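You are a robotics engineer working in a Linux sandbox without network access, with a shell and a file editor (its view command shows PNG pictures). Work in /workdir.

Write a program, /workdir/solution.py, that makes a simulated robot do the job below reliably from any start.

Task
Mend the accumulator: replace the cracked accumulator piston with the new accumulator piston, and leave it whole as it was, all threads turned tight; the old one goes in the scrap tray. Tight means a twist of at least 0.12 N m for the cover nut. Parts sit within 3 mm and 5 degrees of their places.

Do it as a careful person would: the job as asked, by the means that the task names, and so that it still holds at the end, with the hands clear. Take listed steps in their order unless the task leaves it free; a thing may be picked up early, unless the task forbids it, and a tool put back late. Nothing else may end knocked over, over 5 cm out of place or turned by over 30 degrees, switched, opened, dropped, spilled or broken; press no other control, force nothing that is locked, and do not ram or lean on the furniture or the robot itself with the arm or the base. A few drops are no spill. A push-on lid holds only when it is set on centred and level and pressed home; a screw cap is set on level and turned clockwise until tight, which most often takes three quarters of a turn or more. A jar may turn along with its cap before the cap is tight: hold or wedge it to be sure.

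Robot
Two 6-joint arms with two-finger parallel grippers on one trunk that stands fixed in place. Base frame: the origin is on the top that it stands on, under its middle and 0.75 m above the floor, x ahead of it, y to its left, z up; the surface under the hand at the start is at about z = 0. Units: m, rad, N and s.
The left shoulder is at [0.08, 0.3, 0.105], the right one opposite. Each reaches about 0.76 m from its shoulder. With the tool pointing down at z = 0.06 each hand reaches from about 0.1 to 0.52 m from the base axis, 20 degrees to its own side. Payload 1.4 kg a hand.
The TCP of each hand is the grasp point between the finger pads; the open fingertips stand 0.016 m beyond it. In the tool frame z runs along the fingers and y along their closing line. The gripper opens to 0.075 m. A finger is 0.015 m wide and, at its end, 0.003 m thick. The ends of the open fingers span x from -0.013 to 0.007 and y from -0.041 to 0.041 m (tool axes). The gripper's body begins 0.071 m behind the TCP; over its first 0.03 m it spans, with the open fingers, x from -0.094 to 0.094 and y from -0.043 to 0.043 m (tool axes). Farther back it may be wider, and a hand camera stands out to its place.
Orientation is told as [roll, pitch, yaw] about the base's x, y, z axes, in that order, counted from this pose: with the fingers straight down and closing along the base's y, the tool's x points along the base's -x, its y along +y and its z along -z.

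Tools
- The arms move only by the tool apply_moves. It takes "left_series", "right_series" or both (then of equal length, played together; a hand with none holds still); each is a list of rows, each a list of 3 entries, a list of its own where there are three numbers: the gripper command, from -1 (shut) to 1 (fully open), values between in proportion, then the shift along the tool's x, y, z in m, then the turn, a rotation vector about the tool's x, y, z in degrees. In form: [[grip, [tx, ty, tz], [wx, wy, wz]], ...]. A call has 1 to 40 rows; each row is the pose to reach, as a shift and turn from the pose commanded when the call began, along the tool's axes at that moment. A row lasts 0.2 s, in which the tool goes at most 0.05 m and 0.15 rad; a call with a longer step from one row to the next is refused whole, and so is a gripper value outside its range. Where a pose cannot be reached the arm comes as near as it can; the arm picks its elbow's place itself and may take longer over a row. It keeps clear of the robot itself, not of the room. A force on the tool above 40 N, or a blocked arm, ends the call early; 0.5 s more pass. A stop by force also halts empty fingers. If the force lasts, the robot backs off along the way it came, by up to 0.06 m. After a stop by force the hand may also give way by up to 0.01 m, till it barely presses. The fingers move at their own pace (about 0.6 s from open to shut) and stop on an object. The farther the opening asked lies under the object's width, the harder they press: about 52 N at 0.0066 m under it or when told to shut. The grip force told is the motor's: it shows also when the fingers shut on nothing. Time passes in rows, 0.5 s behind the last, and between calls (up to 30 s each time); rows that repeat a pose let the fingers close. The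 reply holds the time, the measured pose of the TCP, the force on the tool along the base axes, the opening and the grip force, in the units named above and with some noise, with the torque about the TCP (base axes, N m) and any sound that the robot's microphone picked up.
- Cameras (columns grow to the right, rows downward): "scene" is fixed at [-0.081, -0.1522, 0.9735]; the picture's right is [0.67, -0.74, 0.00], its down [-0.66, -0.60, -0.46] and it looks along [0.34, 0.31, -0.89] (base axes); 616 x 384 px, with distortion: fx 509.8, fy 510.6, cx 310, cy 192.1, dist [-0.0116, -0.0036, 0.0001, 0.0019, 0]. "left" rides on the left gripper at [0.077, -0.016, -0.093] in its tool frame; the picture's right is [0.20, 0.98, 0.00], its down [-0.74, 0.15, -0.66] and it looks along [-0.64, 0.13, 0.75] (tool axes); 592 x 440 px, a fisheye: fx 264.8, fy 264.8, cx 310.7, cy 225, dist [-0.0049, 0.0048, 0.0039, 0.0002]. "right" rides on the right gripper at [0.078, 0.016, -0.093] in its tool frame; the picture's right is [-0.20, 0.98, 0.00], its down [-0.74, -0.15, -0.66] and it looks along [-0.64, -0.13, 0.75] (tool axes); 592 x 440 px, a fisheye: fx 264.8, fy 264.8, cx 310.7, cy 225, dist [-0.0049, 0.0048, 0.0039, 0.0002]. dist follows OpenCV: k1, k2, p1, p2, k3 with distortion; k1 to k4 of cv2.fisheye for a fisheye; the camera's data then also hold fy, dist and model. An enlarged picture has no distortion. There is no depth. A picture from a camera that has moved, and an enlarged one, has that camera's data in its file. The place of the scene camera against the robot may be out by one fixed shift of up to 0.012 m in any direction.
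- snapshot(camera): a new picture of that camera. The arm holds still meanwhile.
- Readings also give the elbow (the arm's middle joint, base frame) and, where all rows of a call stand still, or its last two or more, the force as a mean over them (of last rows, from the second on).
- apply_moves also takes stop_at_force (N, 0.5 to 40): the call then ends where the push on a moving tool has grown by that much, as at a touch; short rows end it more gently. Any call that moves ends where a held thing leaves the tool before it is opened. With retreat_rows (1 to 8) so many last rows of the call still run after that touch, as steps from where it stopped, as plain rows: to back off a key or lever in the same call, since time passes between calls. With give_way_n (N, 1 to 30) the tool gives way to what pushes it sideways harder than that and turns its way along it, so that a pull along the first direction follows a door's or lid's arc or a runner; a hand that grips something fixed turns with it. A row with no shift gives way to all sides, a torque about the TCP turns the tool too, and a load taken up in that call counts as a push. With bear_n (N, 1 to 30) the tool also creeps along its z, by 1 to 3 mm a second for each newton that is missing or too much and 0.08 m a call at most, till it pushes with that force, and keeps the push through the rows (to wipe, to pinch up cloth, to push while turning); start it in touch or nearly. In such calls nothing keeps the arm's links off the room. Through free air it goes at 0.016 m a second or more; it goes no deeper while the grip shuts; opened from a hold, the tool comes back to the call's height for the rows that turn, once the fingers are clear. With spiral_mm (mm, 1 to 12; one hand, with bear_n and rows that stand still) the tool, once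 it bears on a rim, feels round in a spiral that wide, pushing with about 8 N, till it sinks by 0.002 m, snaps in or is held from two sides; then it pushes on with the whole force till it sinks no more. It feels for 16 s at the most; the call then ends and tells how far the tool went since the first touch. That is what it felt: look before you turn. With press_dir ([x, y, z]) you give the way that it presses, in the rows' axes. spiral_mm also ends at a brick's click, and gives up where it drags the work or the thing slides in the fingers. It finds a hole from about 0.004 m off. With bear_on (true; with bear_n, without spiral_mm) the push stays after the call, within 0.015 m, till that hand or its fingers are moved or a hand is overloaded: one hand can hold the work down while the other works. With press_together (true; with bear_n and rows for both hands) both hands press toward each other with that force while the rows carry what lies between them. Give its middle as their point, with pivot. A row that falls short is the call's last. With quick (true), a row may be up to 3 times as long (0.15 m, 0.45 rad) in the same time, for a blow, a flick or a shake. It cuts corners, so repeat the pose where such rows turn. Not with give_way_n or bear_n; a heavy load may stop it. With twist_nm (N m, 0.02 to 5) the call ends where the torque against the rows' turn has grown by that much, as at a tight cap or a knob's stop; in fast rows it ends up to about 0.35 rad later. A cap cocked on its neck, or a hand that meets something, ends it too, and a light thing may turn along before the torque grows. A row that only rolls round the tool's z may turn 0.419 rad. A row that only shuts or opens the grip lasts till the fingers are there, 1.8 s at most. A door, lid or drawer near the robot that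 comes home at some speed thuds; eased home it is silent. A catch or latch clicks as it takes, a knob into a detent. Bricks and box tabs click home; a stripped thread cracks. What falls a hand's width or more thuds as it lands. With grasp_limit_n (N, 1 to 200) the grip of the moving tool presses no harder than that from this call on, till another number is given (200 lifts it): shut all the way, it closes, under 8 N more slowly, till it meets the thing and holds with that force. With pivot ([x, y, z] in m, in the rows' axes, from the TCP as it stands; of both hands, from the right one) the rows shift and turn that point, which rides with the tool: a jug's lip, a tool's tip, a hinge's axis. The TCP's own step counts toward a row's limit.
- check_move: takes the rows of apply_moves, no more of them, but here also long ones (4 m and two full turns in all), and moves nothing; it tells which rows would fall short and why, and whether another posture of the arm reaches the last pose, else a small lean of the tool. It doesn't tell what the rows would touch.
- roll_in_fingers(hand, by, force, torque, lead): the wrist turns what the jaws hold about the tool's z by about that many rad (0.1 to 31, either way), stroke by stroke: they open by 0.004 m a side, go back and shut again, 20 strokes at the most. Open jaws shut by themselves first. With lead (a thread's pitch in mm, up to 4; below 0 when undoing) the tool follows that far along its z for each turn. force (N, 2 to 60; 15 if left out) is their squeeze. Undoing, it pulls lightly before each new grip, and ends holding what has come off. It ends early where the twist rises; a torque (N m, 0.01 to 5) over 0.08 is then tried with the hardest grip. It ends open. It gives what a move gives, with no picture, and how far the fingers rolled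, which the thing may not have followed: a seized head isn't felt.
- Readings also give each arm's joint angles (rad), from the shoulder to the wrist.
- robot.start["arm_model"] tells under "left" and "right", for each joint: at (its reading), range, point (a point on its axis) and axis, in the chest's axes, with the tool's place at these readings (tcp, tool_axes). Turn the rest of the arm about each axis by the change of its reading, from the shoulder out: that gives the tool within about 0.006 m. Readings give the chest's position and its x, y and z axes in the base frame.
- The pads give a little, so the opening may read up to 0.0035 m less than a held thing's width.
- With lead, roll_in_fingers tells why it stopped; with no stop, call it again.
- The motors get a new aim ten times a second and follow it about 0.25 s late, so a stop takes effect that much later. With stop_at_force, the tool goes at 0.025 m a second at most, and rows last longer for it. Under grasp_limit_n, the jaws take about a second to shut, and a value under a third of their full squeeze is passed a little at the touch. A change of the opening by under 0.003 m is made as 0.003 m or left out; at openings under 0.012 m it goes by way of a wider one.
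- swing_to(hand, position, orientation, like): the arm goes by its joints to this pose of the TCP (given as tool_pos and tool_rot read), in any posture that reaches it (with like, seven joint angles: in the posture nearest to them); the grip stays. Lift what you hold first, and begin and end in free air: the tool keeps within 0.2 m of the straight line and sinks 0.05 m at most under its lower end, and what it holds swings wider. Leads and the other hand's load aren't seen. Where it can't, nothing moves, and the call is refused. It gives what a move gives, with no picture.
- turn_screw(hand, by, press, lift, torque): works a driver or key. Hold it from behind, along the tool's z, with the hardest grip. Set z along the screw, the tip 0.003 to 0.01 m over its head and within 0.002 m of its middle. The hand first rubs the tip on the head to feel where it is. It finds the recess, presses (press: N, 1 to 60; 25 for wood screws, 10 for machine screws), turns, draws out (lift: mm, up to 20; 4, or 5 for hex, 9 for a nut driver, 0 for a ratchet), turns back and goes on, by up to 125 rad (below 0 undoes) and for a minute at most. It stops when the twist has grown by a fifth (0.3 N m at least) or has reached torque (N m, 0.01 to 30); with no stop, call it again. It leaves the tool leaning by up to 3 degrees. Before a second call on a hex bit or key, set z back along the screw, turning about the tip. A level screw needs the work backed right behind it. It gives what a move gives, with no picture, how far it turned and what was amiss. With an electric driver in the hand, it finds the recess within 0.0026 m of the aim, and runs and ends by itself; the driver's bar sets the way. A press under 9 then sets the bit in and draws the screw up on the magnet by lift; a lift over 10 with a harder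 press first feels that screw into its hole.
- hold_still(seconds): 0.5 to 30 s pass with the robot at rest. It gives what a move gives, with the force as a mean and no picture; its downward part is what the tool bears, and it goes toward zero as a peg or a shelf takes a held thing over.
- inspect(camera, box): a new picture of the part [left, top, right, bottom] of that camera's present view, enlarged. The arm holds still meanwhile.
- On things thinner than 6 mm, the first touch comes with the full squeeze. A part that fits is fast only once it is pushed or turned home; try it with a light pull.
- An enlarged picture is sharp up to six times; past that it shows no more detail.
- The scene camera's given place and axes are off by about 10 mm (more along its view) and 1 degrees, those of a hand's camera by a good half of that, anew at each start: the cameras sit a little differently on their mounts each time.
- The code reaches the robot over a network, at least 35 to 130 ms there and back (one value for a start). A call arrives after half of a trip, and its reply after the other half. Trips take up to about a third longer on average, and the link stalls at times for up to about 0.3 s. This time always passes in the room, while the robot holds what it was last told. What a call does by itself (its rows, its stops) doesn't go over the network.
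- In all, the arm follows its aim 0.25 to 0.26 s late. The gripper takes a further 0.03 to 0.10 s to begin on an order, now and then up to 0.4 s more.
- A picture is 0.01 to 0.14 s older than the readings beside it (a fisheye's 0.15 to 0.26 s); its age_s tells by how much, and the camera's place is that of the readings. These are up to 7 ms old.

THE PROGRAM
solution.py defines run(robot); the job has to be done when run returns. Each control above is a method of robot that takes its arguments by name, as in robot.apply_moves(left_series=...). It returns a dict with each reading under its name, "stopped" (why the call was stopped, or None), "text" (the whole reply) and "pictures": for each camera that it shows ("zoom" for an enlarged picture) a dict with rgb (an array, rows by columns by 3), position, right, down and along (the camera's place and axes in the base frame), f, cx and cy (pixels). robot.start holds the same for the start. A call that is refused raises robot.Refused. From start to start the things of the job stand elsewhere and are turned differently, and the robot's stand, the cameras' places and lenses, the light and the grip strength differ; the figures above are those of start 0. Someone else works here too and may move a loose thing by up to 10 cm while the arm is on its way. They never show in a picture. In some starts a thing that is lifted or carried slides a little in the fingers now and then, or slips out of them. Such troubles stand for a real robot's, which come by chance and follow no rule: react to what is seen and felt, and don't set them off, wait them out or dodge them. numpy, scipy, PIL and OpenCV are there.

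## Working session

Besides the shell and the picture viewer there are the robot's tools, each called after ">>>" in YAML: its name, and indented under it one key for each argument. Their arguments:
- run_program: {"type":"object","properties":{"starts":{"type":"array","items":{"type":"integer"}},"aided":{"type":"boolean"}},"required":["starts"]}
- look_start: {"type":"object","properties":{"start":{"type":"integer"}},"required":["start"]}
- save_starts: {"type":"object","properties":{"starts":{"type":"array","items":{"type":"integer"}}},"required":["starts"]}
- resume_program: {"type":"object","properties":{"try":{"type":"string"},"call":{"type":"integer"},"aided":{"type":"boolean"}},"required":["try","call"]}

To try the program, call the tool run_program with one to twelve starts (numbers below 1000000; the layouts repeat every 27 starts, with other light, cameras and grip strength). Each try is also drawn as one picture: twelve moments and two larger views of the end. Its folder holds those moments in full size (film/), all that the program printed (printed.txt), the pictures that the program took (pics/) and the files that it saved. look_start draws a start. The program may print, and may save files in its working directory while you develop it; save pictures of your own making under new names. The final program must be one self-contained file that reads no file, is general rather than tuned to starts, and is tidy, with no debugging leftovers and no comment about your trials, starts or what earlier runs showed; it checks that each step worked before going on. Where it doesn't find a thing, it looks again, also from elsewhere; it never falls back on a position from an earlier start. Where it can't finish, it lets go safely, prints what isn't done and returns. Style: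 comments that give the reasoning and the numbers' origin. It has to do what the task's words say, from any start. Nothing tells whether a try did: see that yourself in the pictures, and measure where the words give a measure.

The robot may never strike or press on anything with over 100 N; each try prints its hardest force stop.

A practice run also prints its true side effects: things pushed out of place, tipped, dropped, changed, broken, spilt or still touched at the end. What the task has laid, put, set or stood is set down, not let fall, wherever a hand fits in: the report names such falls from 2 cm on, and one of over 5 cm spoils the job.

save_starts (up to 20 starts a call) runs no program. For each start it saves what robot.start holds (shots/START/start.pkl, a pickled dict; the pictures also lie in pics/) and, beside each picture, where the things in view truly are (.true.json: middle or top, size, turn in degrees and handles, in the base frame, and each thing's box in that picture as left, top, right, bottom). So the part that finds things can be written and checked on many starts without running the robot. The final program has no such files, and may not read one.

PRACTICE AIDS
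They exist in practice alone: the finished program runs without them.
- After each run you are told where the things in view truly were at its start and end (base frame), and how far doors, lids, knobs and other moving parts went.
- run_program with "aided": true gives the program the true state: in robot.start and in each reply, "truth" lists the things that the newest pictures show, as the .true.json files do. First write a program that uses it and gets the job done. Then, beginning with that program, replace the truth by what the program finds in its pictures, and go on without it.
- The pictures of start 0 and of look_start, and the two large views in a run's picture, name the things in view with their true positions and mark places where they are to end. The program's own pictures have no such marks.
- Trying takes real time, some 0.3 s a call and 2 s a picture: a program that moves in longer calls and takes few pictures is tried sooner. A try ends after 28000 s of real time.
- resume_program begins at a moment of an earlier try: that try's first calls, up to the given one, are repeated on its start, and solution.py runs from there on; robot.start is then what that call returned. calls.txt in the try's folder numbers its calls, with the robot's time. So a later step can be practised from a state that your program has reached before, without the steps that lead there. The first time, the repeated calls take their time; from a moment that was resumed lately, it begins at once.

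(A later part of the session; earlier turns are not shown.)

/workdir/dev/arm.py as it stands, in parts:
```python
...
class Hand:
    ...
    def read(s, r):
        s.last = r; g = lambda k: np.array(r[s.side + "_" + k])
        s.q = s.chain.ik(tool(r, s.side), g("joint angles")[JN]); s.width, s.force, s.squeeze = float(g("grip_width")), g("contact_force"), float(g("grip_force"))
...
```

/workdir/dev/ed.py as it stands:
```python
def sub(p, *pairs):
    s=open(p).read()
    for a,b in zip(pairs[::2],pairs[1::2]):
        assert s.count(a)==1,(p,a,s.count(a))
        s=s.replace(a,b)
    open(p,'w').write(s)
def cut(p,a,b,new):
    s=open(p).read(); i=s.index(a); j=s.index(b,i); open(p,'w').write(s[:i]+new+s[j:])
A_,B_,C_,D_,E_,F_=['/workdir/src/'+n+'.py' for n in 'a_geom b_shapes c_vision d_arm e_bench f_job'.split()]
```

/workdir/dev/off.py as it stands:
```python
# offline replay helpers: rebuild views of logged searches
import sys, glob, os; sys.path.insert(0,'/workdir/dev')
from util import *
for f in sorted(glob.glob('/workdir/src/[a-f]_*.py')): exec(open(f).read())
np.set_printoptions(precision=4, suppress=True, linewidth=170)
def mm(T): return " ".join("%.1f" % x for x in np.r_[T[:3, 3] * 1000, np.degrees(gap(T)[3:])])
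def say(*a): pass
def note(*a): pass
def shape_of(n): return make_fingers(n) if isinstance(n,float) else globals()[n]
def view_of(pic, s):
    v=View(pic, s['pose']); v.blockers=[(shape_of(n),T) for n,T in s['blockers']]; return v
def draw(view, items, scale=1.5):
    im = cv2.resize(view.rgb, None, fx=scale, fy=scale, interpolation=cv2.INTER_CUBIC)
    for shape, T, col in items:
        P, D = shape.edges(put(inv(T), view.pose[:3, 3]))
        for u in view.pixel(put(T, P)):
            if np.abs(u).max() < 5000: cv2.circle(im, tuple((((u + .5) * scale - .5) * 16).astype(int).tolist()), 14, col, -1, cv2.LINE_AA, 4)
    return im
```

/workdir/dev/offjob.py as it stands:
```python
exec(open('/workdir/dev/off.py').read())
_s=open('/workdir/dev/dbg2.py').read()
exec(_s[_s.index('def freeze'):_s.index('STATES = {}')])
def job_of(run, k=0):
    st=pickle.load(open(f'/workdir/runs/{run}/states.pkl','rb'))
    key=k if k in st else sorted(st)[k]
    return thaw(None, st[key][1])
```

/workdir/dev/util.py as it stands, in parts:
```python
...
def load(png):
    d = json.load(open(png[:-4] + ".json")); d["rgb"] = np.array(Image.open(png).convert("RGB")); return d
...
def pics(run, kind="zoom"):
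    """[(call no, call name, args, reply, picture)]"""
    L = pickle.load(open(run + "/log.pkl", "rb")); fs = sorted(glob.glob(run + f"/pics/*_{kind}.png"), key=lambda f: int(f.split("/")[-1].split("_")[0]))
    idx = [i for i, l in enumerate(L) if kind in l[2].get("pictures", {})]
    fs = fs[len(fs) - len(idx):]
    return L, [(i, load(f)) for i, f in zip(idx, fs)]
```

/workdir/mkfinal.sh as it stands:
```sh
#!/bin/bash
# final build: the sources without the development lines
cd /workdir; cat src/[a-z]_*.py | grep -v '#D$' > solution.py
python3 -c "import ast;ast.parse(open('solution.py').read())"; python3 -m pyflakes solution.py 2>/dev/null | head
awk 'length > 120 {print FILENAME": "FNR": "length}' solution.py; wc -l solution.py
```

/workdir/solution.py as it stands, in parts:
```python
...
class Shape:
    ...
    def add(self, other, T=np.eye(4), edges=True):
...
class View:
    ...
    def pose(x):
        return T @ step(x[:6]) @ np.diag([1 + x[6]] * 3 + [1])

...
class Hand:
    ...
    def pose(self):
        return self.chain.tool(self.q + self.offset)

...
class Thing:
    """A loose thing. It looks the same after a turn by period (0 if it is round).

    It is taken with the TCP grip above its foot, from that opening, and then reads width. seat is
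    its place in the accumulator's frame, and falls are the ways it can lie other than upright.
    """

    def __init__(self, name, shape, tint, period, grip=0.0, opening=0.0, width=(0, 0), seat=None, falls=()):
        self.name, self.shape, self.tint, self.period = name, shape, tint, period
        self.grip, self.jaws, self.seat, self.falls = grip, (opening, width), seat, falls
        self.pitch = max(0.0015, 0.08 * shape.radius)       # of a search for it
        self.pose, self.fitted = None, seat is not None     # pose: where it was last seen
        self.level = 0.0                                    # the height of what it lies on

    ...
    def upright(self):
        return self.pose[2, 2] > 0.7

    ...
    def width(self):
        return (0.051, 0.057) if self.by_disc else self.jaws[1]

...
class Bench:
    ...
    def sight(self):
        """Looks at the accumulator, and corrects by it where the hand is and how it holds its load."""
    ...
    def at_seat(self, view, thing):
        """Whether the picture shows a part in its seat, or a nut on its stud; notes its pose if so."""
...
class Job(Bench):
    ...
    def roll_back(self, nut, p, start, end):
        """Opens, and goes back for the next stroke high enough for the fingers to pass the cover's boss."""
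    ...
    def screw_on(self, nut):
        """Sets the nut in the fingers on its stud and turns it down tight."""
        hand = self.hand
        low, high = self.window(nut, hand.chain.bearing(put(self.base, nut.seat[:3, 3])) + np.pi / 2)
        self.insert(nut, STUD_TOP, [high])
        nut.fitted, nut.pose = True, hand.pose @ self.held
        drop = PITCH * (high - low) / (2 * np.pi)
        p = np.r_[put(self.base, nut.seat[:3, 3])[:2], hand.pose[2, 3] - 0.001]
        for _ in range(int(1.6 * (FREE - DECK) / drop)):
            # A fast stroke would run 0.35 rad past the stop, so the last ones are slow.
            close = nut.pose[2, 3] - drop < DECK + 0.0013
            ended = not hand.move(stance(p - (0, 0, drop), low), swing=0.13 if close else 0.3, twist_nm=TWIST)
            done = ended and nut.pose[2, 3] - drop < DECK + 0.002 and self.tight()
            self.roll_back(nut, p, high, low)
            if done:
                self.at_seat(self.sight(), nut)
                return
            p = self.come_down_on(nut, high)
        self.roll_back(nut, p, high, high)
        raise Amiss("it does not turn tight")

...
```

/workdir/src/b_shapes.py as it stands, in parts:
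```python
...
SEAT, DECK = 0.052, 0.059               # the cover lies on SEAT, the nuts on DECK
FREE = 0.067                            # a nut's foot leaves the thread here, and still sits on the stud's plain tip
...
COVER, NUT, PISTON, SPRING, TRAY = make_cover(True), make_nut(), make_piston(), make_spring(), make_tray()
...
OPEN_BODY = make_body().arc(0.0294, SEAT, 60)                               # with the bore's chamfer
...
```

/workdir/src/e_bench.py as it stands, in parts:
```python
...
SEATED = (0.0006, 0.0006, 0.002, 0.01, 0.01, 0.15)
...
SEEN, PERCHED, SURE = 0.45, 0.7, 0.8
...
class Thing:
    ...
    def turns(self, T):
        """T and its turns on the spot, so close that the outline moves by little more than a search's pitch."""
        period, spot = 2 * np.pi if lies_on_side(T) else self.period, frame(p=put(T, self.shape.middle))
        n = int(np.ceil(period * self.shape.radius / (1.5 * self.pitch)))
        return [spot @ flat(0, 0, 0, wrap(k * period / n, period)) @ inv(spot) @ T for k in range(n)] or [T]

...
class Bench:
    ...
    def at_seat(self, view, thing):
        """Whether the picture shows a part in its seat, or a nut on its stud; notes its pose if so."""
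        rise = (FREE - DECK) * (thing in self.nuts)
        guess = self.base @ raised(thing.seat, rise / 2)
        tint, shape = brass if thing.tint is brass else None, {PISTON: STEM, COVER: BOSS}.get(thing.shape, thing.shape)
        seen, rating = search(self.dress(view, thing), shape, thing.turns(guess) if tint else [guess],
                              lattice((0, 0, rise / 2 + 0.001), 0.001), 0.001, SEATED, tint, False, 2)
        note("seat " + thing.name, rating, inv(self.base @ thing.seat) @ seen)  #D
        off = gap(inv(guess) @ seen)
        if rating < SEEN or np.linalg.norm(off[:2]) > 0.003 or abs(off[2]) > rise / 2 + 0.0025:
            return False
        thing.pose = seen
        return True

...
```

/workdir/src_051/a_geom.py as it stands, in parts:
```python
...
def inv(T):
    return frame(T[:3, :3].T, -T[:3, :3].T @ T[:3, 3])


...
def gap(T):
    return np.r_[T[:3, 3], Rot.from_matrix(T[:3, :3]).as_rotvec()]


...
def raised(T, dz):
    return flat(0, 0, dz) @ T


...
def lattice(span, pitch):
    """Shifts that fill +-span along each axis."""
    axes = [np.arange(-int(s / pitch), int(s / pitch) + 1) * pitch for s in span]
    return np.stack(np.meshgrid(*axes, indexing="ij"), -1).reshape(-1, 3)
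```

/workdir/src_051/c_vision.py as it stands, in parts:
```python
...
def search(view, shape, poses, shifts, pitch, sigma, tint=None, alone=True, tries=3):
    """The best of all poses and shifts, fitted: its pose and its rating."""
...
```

View /workdir/v/show.png

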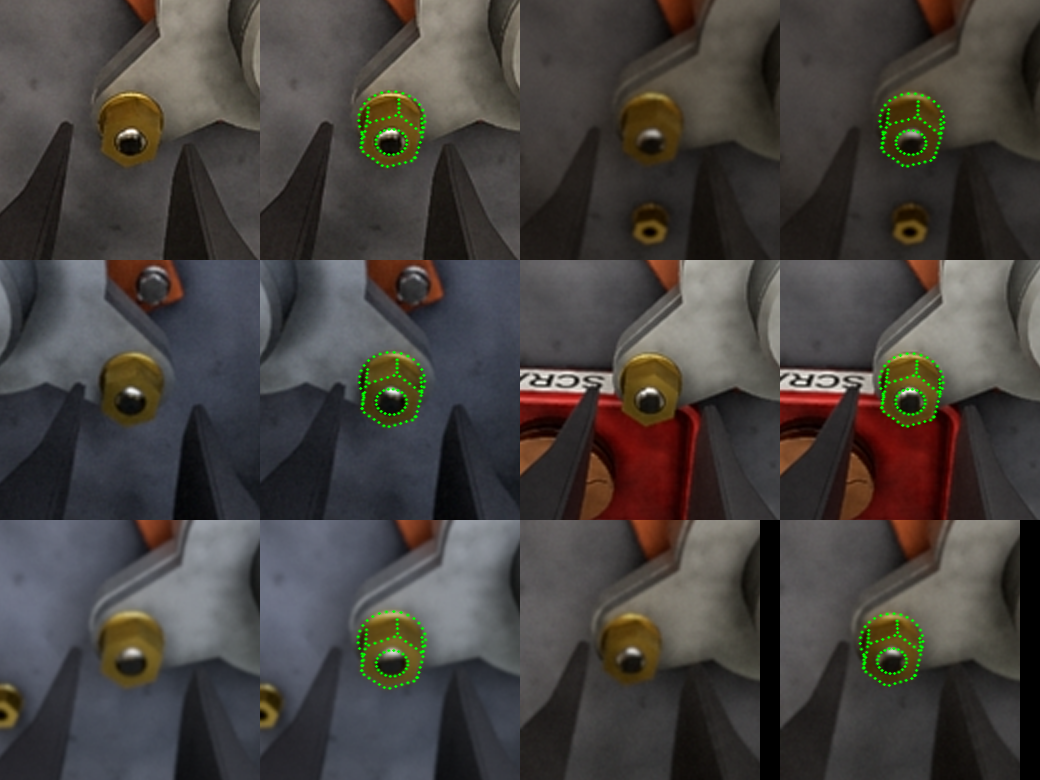

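```bash
cd /workdir; cat > dev/t_bare.py <<'E'
exec(open('/workdir/dev/offjob.py').read())
for run in sys.argv[1:]:
    run=run[5:]; st=pickle.load(open(f'runs/{run}/states.pkl','rb')); job=job_of(run,0)
    a=min(k for k,v in st.items() if v[0]=='take cover'); b=max(k for k,v in st.items() if v[0]=='put cover')+18
    L,P=pics('runs/'+run); P=dict(P); rs=[]
    for i in [i for i in sorted(P) if a<i<b and L[i][2].get('searches') and 'BODY' in str(L[i][2]['searches'][0]['shape'])][::3]:
        s=L[i][2]['searches'][0]; v=view_of(P[i],s); v.cast=L[i][2]['cast']; base=s['T']
        v.blockers.append((OPEN_BODY,base))
        for nut in job.nuts:
            rise=FREE-DECK; guess=base@raised(nut.seat,rise/2)
            T,r=search(v,NUT,nut.turns(guess),lattice((0,0,rise/2+0.001),0.001),0.001,SEATED,brass,False,2); rs.append((round(r,2),i))
    print(run,len(rs),sorted(rs)[-3:],flush=True)
E
ls -d runs/055_start13[0-24-9] runs/055_start14* runs/052_start12[0-3] | xargs -P 2 -n 4 python3 dev/t_bare.py
```

```text
052_start120 21 [(np.float64(0.1), 595), (np.float64(0.1), 595), (np.float64(0.1), 595)]
055_start130 24 [(np.float64(0.1), 558), (np.float64(0.1), 558), (np.float64(0.11), 502)]
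052_start121 24 [(np.float64(0.11), 552), (np.float64(0.11), 601), (np.float64(0.11), 601)]
055_start131 24 [(np.float64(0.1), 606), (np.float64(0.11), 437), (np.float64(0.11), 606)]
052_start122 21 [(np.float64(0.1), 576), (np.float64(0.11), 576), (np.float64(0.11), 576)]
055_start132 21 [(np.float64(0.1), 597), (np.float64(0.1), 597), (np.float64(0.11), 597)]
052_start123 21 [(np.float64(0.1), 554), (np.float64(0.11), 531), (np.float64(0.11), 554)]
055_start134 21 [(np.float64(0.1), 543), (np.float64(0.11), 496), (np.float64(0.11), 543)]
055_start135 24 [(np.float64(0.1), 552), (np.float64(0.11), 423), (np.float64(0.11), 552)]
055_start139 24 [(np.float64(0.11), 508), (np.float64(0.11), 520), (np.float64(0.11), 552)]
055_start136 21 [(np.float64(0.11), 503), (np.float64(0.11), 576), (np.float64(0.11), 576)]
055_start140 21 [(np.float64(0.1), 724), (np.float64(0.1), 747), (np.float64(0.11), 628)]
055_start137 24 [(np.float64(0.1), 587), (np.float64(0.11), 552), (np.float64(0.12), 518)]
055_start141 21 [(np.float64(0.1), 438), (np.float64(0.1), 551), (np.float64(0.1), 576)]
055_start138 21 [(np.float64(0.11), 554), (np.float64(0.11), 577), (np.float64(0.11), 577)]
```

```bash
cd /workdir; python3 - <<'E'
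exec(open('/workdir/dev/ed.py').read())
sub(E_, '''        off = gap(inv(guess) @ seen)
        if rating < SEEN or np''', '''        off = gap(inv(guess) @ seen)
        least = 0.3 if thing in self.nuts else SEEN     # a bare stud rates 0.1, a nut between the fingers 0.4 or more
        if rating < least or np''')
E
python3 - <<'E'
import glob,numpy as np,collections
D=collections.defaultdict(list)
for f in sorted(glob.glob('/workdir/runs/04[45]_*/trace.txt')+glob.glob('/workdir/runs/05[125]_*/trace.txt')):
    for l in (l.split() for l in open(f)):
        if len(l)>4 and l[1] in('seat','held','discover','calibrate') :
            if l[1]=='calibrate': D['calibrate'].append((float(l[2]),f[14:26],l[0])); continue
            k=[j for j,x in enumerate(l) if '/' in x][0]
            D[' '.join(l[1:k])].append((float(l[k].split('/')[0]),f[14:26],l[0]))
for k,v in D.items():
    v.sort(); print(k,len(v),v[:3],'median',v[len(v)//2][0])
E
```

```text
calibrate 66 [(0.96, '044_start29/', '12'), (0.96, '044_start73/', '11'), (0.96, '045_start106', '12')] median 0.99
discover 396 [(0.22, '051_start117', '23'), (0.25, '045_start90/', '16'), (0.25, '045_start90/', '24')] median 0.62
seat cover nut 4773 [(0.41, '045_start41/', '752'), (0.46, '051_start113', '897'), (0.46, '052_start126', '1249')] median 0.74
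held cover nut 1020 [(0.32, '051_start108', '620'), (0.33, '055_start134', '575'), (0.33, '055_start134', '583')] median 0.55
seat cover 118 [(0.68, '052_start127', '459'), (0.69, '044_start48/', '580'), (0.7, '044_start48/', '397')] median 0.76
held cover 279 [(0.63, '044_start43/', '577'), (0.63, '051_start109', '562'), (0.65, '044_start28/', '577')] median 0.74
seat spring 116 [(0.52, '051_start114', '531'), (0.53, '052_start126', '661'), (0.54, '044_start44/', '557')] median 0.7
held spring 316 [(0.36, '045_start90/', '565'), (0.38, '051_start110', '549'), (0.38, '052_start128', '526')] median 0.62
seat cracked piston 59 [(0.59, '044_start43/', '461'), (0.66, '052_start127', '533'), (0.67, '055_start140', '649')] median 0.81
held cracked piston 59 [(0.62, '055_start134', '459'), (0.65, '044_start48/', '469'), (0.65, '045_start59/', '697')] median 0.68
held new piston 247 [(0.24, '045_start90/', '540'), (0.25, '044_start27/', '498'), (0.25, '044_start28/', '514')] median 0.67
seat new piston 57 [(0.68, '044_start44/', '530'), (0.69, '052_start127', '594'), (0.7, '051_start117', '532')] median 0.81
```

```bash
cd /workdir; cat > dev/t_bare2.py <<'E'
exec(open('/workdir/dev/offjob.py').read())
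for run in sys.argv[1:]:
    run=run[5:]; st=pickle.load(open(f'runs/{run}/states.pkl','rb')); job=job_of(run,0)
    a=min(k for k,v in st.items() if v[0]=='take cracked piston'); b=max(k for k,v in st.items() if v[0]=='take spring')+1
    L,P=pics('runs/'+run); P=dict(P); rs=[]
    for i in [i for i in sorted(P) if a<i<b and L[i][2].get('searches') and 'BODY' in str(L[i][2]['searches'][0]['shape'])]:
        s=L[i][2]['searches'][0]; v=view_of(P[i],s); v.cast=L[i][2]['cast']; base=s['T']
        v.blockers.append((OPEN_BODY,base))
        guess=base@job.spring.seat
        T,r=search(v,SPRING,[guess],lattice((0,0,0.001),0.001),0.001,SEATED,brass,False,2); rs.append('%.2f'%r)
    print(run,*rs,flush=True)
E
ls -d runs/055_start13[0-24-9] runs/055_start14* runs/052_start12[0-3] runs/044_* | xargs -P 2 -n 4 python3 dev/t_bare2.py
```

```text
044_start27 0.11 0.11 0.10 0.10 0.10 0.10 0.11 0.05
044_start43 0.11 0.11 0.10 0.10 0.10 0.10 0.12 0.06
044_start28 0.10 0.10 0.10 0.10 0.10 0.11 0.06
044_start44 0.10 0.07 0.10 0.10 0.10 0.10 0.10 0.06
044_start29 0.09 0.09 0.13 0.10 0.10 0.12 0.05
044_start47 0.12 0.11 0.10 0.10 0.11 0.05
044_start30 0.09 0.10 0.10 0.10 0.10 0.13 0.06
044_start48 0.11 0.08 0.10 0.10 0.10 0.10 0.10 0.06
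044_start50 0.08 0.07 0.10 0.10 0.10 0.10 0.12 0.05
052_start120 0.10 0.09 0.11 0.10 0.10 0.08 0.05
044_start51 0.10 0.10 0.10 0.10 0.10 0.10 0.12 0.06
052_start121 0.09 0.09 0.10 0.10 0.10 0.10 0.11 0.05
044_start53 0.10 0.09 0.10 0.10 0.10 0.12 0.06
052_start122 0.09 0.07 0.10 0.10 0.10 0.12 0.07
044_start73 0.12 0.08 0.10 0.10 0.10 0.10 0.07
052_start123 0.11 0.11 0.10 0.10 0.10 0.10 0.13 0.06
055_start130 0.10 0.10 0.10 0.10 0.10 0.11 0.06
055_start135 0.10 0.10 0.10 0.10 0.10 0.13 0.06
055_start136 0.08 0.12 0.10 0.10 0.10 0.12 0.06
055_start131 0.07 0.09 0.10 0.10 0.10 0.10 0.13 0.06
055_start137 0.11 0.07 0.10 0.10 0.10 0.11 0.07
055_start132 0.12 0.13 0.10 0.10 0.10 0.10 0.13 0.06
055_start138 0.10 0.11 0.10 0.10 0.10 0.12 0.06
055_start134 0.08 0.11 0.10 0.10 0.12 0.05
055_start139 0.13 0.11 0.11 0.10 0.10 0.10 0.11 0.05
055_start140 0.10 0.10 0.10 0.10 0.10 0.12 0.05
055_start141 0.09 0.10 0.10 0.10 0.10 0.10 0.11 0.05
```

```bash
cd /workdir; python3 - <<'E'
exec(open('/workdir/dev/ed.py').read())
sub(E_, "        least = 0.3 if thing in self.nuts else SEEN     # a bare stud rates 0.1, a nut between the fingers 0.4 or more\n",
 "        least = 0.3 if tint else SEEN       # without the brass its place rates 0.1; between the fingers it rates 0.4\n")
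E
grep -n "least = 0.3" -B8 -A6 src/e_bench.py; python3 - <<'E'
import glob,numpy as np,collections
# how many tries did each nut need to enter; stroke counts; discover ratings accepted
c=collections.Counter(); nd=[]
for f in sorted(glob.glob('/workdir/runs/04[45]_*/trace.txt')+glob.glob('/workdir/runs/05[125]_*/trace.txt')):
    L=[l.split() for l in open(f)]; n=0; cur=None
    for l in L:
        if len(l)>2 and l[1]=='==':
            if n: c[(cur,n)]+=1
            n=0; cur=' '.join(l[2:-2])
        if len(l)>2 and l[1]=='entered': n+=1
    nd.append((sum(1 for l in L if len(l)>2 and l[1]=='offsets'),f[14:26]))
print(sorted(c.items())); print(sorted(nd)[:12])
E
```

```text
219-        """Whether the picture shows a part in its seat, or a nut on its stud; notes its pose if so."""
220-        rise = (FREE - DECK) * (thing in self.nuts)
221-        guess = self.base @ raised(thing.seat, rise / 2)
222-        tint, shape = brass if thing.tint is brass else None, {PISTON: STEM, COVER: BOSS}.get(thing.shape, thing.shape)
223-        seen, rating = search(self.dress(view, thing), shape, thing.turns(guess) if tint else [guess],
224-                              lattice((0, 0, rise / 2 + 0.001), 0.001), 0.001, SEATED, tint, False, 2)
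225-        note("seat " + thing.name, rating, inv(self.base @ thing.seat) @ seen)  #D
226-        off = gap(inv(guess) @ seen)
227:        least = 0.3 if tint else SEEN       # without the brass its place rates 0.1; between the fingers it rates 0.4
228-        if rating < least or np.linalg.norm(off[:2]) > 0.003 or abs(off[2]) > rise / 2 + 0.0025:
229-            return False
230-        thing.pose = seen
231-        return True
232-
233-    def match(self, view, thing, guess, span, level):
[(('put cover', 1), 55), (('put cover', 2), 2), (('put cover nut', 1), 118), (('put cover nut', 2), 30), (('put cover nut', 3), 23), (('put new piston', 1), 56), (('put new piston', 2), 1), (('put spring', 1), 50), (('put spring', 2), 5), (('put spring', 3), 1), (('put spring', 4), 1)]
[(3, '044_start29/'), (3, '044_start43/'), (3, '044_start48/'), (3, '044_start51/'), (3, '045_start106'), (3, '045_start41/'), (3, '045_start45/'), (3, '045_start59/'), (3, '045_start62/'), (3, '045_start90/'), (3, '051_start110'), (3, '051_start117')]
```

```bash
cd /workdir; python3 - <<'E'
import glob,numpy as np
Z=[]
for f in sorted(glob.glob('/workdir/runs/04[45]_*/trace.txt')+glob.glob('/workdir/runs/05[125]_*/trace.txt')):
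    L=[l.split() for l in open(f)]; want=False
    for l in L:
        if len(l)>2 and l[1]=='twist' and float(l[2])>0.32: want=True
        if want and len(l)>7 and l[1]=='seat':
            Z.append((float(l[7]),float(l[4].split('/')[0]),np.hypot(float(l[5]),float(l[6])))); want=False
Z=np.array(Z); print(len(Z),np.percentile(Z,[0,1,50,99,100],axis=0).round(2))
E
grep -n "twist" runs/055_start13[0-2]/trace.txt | cut -c1-140 | head -24
```

```text
171 [[-1.1   0.55  0.  ]
 [-0.86  0.57  0.07]
 [ 0.3   0.7   0.5 ]
 [ 1.4   0.77  0.94]
 [ 2.    0.78  1.  ]]
runs/055_start130/trace.txt:519:675    twist -0.09
runs/055_start130/trace.txt:520:676    twist 0.36
runs/055_start130/trace.txt:614:797    twist -0.1
runs/055_start130/trace.txt:615:798    twist 0.35
runs/055_start130/trace.txt:721:929    twist -0.12
runs/055_start130/trace.txt:722:930    twist 0.34
runs/055_start131/trace.txt:570:762    twist -0.1
runs/055_start131/trace.txt:571:763    twist 0.37
runs/055_start131/trace.txt:684:907    twist -0.1
runs/055_start131/trace.txt:685:908    twist 0.39
runs/055_start131/trace.txt:782:1041    twist -0.11
runs/055_start131/trace.txt:783:1042    twist 0.36
runs/055_start132/trace.txt:549:728    twist -0.15
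runs/055_start132/trace.txt:550:729    twist 0.42
runs/055_start132/trace.txt:639:846    twist -0.13
runs/055_start132/trace.txt:640:847    twist 0.42
runs/055_start132/trace.txt:729:961    twist -0.13
runs/055_start132/trace.txt:730:962    twist 0.34
```

```bash
cd /workdir; python3 - <<'E'
exec(open('/workdir/dev/ed.py').read())
sub(F_, '''            done = ended and nut.pose[2, 3] - drop < DECK + 0.002 and self.tight()
            self.roll_back(nut, p, high, low)
            if done:
                self.at_seat(self.sight(), nut)
                return
''', '''            # A nut that has jammed stands a twist too, so it must also be seen on the cover (good to 2 mm).
            tight = ended and nut.pose[2, 3] - drop < DECK + 0.002 and self.tight()
            self.roll_back(nut, p, high, low)
            if tight and self.at_seat(self.sight(), nut) and nut.pose[2, 3] < DECK + 0.002:
                return
''')
sub(E_, '''    It is taken with the TCP grip above its foot, from that opening, and then reads width. seat is
    its place in the accumulator's frame, and falls are the ways it can lie other than upright.
''', '''    grip is the TCP's height over its foot when it is taken, opening the fingers' gap before that,
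    and width the range that they read when shut on it. seat is its place in the accumulator's
    frame, and falls are the poses in which it can lie other than upright.
''')
E
rm -rf src_055; cp -r src src_055; ./mkfinal.sh; grep -nE "say\(|note\(|stage\(|traceback|pickle|open\(|start [0-9]|trial|truth" solution.py; python3 -m pyflakes solution.py; python3 -c "import pyflakes" ; grep -n "#" solution.py | sed 's/^\([0-9]*\):.*#/\1 #/' | grep -iE "run|tri(al|ed)|start|earlier|showed|was |were " 
```

```text
1761 solution.py
198 # The parts' sizes were measured from hand-camera pictures. The accumulator's frame has its origin
555 # A run-up: more than each joint's backlash of 0.005 rad, and some 6 mm downward for the hand.
749 # The aims stray from these poses by some mm. So the way is tried 8 mm nearer to the arm's
857 # pose: where it was last seen
931 # The thing in the fingers, and its pose in the tool's frame: when it was gripped, and now.
1666 # A fast stroke would run 0.35 rad past the stop, so the last ones are slow.
python3.13: No module named pyflakes
Traceback (most recent call last):
  File "<string>", line 1, in <module>
    import pyflakes
ModuleNotFoundError: No module named 'pyflakes'
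```

```bash
cd /workdir; cat > dev/lint.py <<'E'
import ast,builtins,symtable,collections,re
src=open('/workdir/solution.py').read(); tree=ast.parse(src)
top=symtable.symtable(src,'s','exec'); G={s.get_name() for s in top.get_symbols() if s.is_assigned() or s.is_imported() or s.is_namespace()}
used=set()
def walk(t):
    for s in t.get_symbols():
        n=s.get_name()
        if s.is_global() and s.is_referenced():
            used.add(n)
            if n not in G and not hasattr(builtins,n): print('undefined',n,'in',t.get_name())
        if t.get_type()=='function' and s.is_local() and not s.is_referenced() and n not in('_','self','.0'):
            def free(c): return any((x.get_name()==n and x.is_free()) for x in c.get_symbols()) or any(free(k) for k in c.get_children())
            if not any(free(c) for c in t.get_children()): print('unused local',n,'in',t.get_name(),t.get_lineno())
    for c in t.get_children(): walk(c)
walk(top)
print('unused globals',G-used-{s.get_name() for s in top.get_symbols() if s.is_referenced()})
loads={n.attr for n in ast.walk(tree) if isinstance(n,ast.Attribute) and isinstance(n.ctx,ast.Load)}
stores={n.attr for n in ast.walk(tree) if isinstance(n,ast.Attribute) and isinstance(n.ctx,ast.Store)}
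meths={f.name for c in tree.body if isinstance(c,ast.ClassDef) for f in c.body if isinstance(f,ast.FunctionDef)}
print('unused attrs',(stores|meths)-loads)
print('3+ blank lines',[src[:m.start()].count('\n') for m in re.finditer(r'\n\n\n\n',src)])
E
python3 dev/lint.py; grep -n -B3 "^# -----" solution.py | cut -c1-90
```

```text
unused local pitch in lattice 99
unused local points in distance 171
unused local width in hand_points 312
unused local u in hand_points 312
unused local light in grey 406
unused local light in brass 418
unused local light in brown 422
unused local light in scarlet 426
unused local at in moved 522
unused local spot in turns 881
unused local z in route 1201
unused local most in route 1201
unused local u in park 1231
unused local away in park 1231
unused local z in park 1231
unused local chain in fan 1252
unused local place in turn_up 1423
unused local lean in turn_up 1423
unused globals {'run'}
unused attrs {'__init__'}
3+ blank lines [817]
16-from scipy.spatial import ConvexHull
17-from scipy.spatial.transform import Rotation as Rot
18-
19:# ---------------------------------------------------------------- poses (4 x 4, m and 
--
101-    axes = [np.arange(-int(s / pitch), int(s / pitch) + 1) * pitch for s in span]
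102-    return np.stack(np.meshgrid(*axes, indexing="ij"), -1).reshape(-1, 3)
103-
104:# ---------------------------------------------------------------- outline models
--
328-LEAFLET = Shape().hull([(x, y, z) for x, z in ((-0.01, 0), (0.15, 0.277), (0.2, 0)) fo
329-
330-
331:# ---------------------------------------------------------------- finding outlines in
--
547-        scores[np.ix_(alike, np.linalg.norm(shifts - shifts[n], axis=1) < 2.5 * pitch)
548-    return max(found, key=lambda result: result[1])
549-
550:# ---------------------------------------------------------------- one arm
--
819-
820-
821-
822:# ---------------------------------------------------------------- the things, and whe
--
1161-        return 0
1162-
1163-
1164:# ---------------------------------------------------------------- the job
```

```bash
cd /workdir; python3 - <<'E'
import glob
for k,f in enumerate(sorted(glob.glob('src/[a-f]_*.py'))):
    s=open(f).read().strip('\n')+'\n'
    open(f,'w').write(('\n\n' if k else '')+s)
E
./mkfinal.sh; python3 dev/lint.py | tail -3; tail -20 solution.py; md5sum solution.py; cp solution.py dev/final_1.py
```

```text
1762 solution.py
unused globals {'run'}
unused attrs {'__init__'}
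3+ blank lines []
                with suppress(Exception):
                    put_away(self.load)
        with suppress(Exception):
            if self.load:
                self.let_go()
            self.park(self.hand)


def run(robot):
    job = Job(robot)
    steps = job.steps()
    for k, (name, action) in enumerate(steps):
        try:
            action()
        except Exception as trouble:        # whatever it is, the hand still has to let go safely
            print(f"Stopped while {name}: {trouble}. Not done:", "; ".join(name for name, _ in steps[k:]))
            break
    else:
        print("The accumulator is mended and the cracked piston is in the scrap tray.")
    job.wind_up()
32fa4c08aeb152e656eab062ba47de4b  solution.py
```

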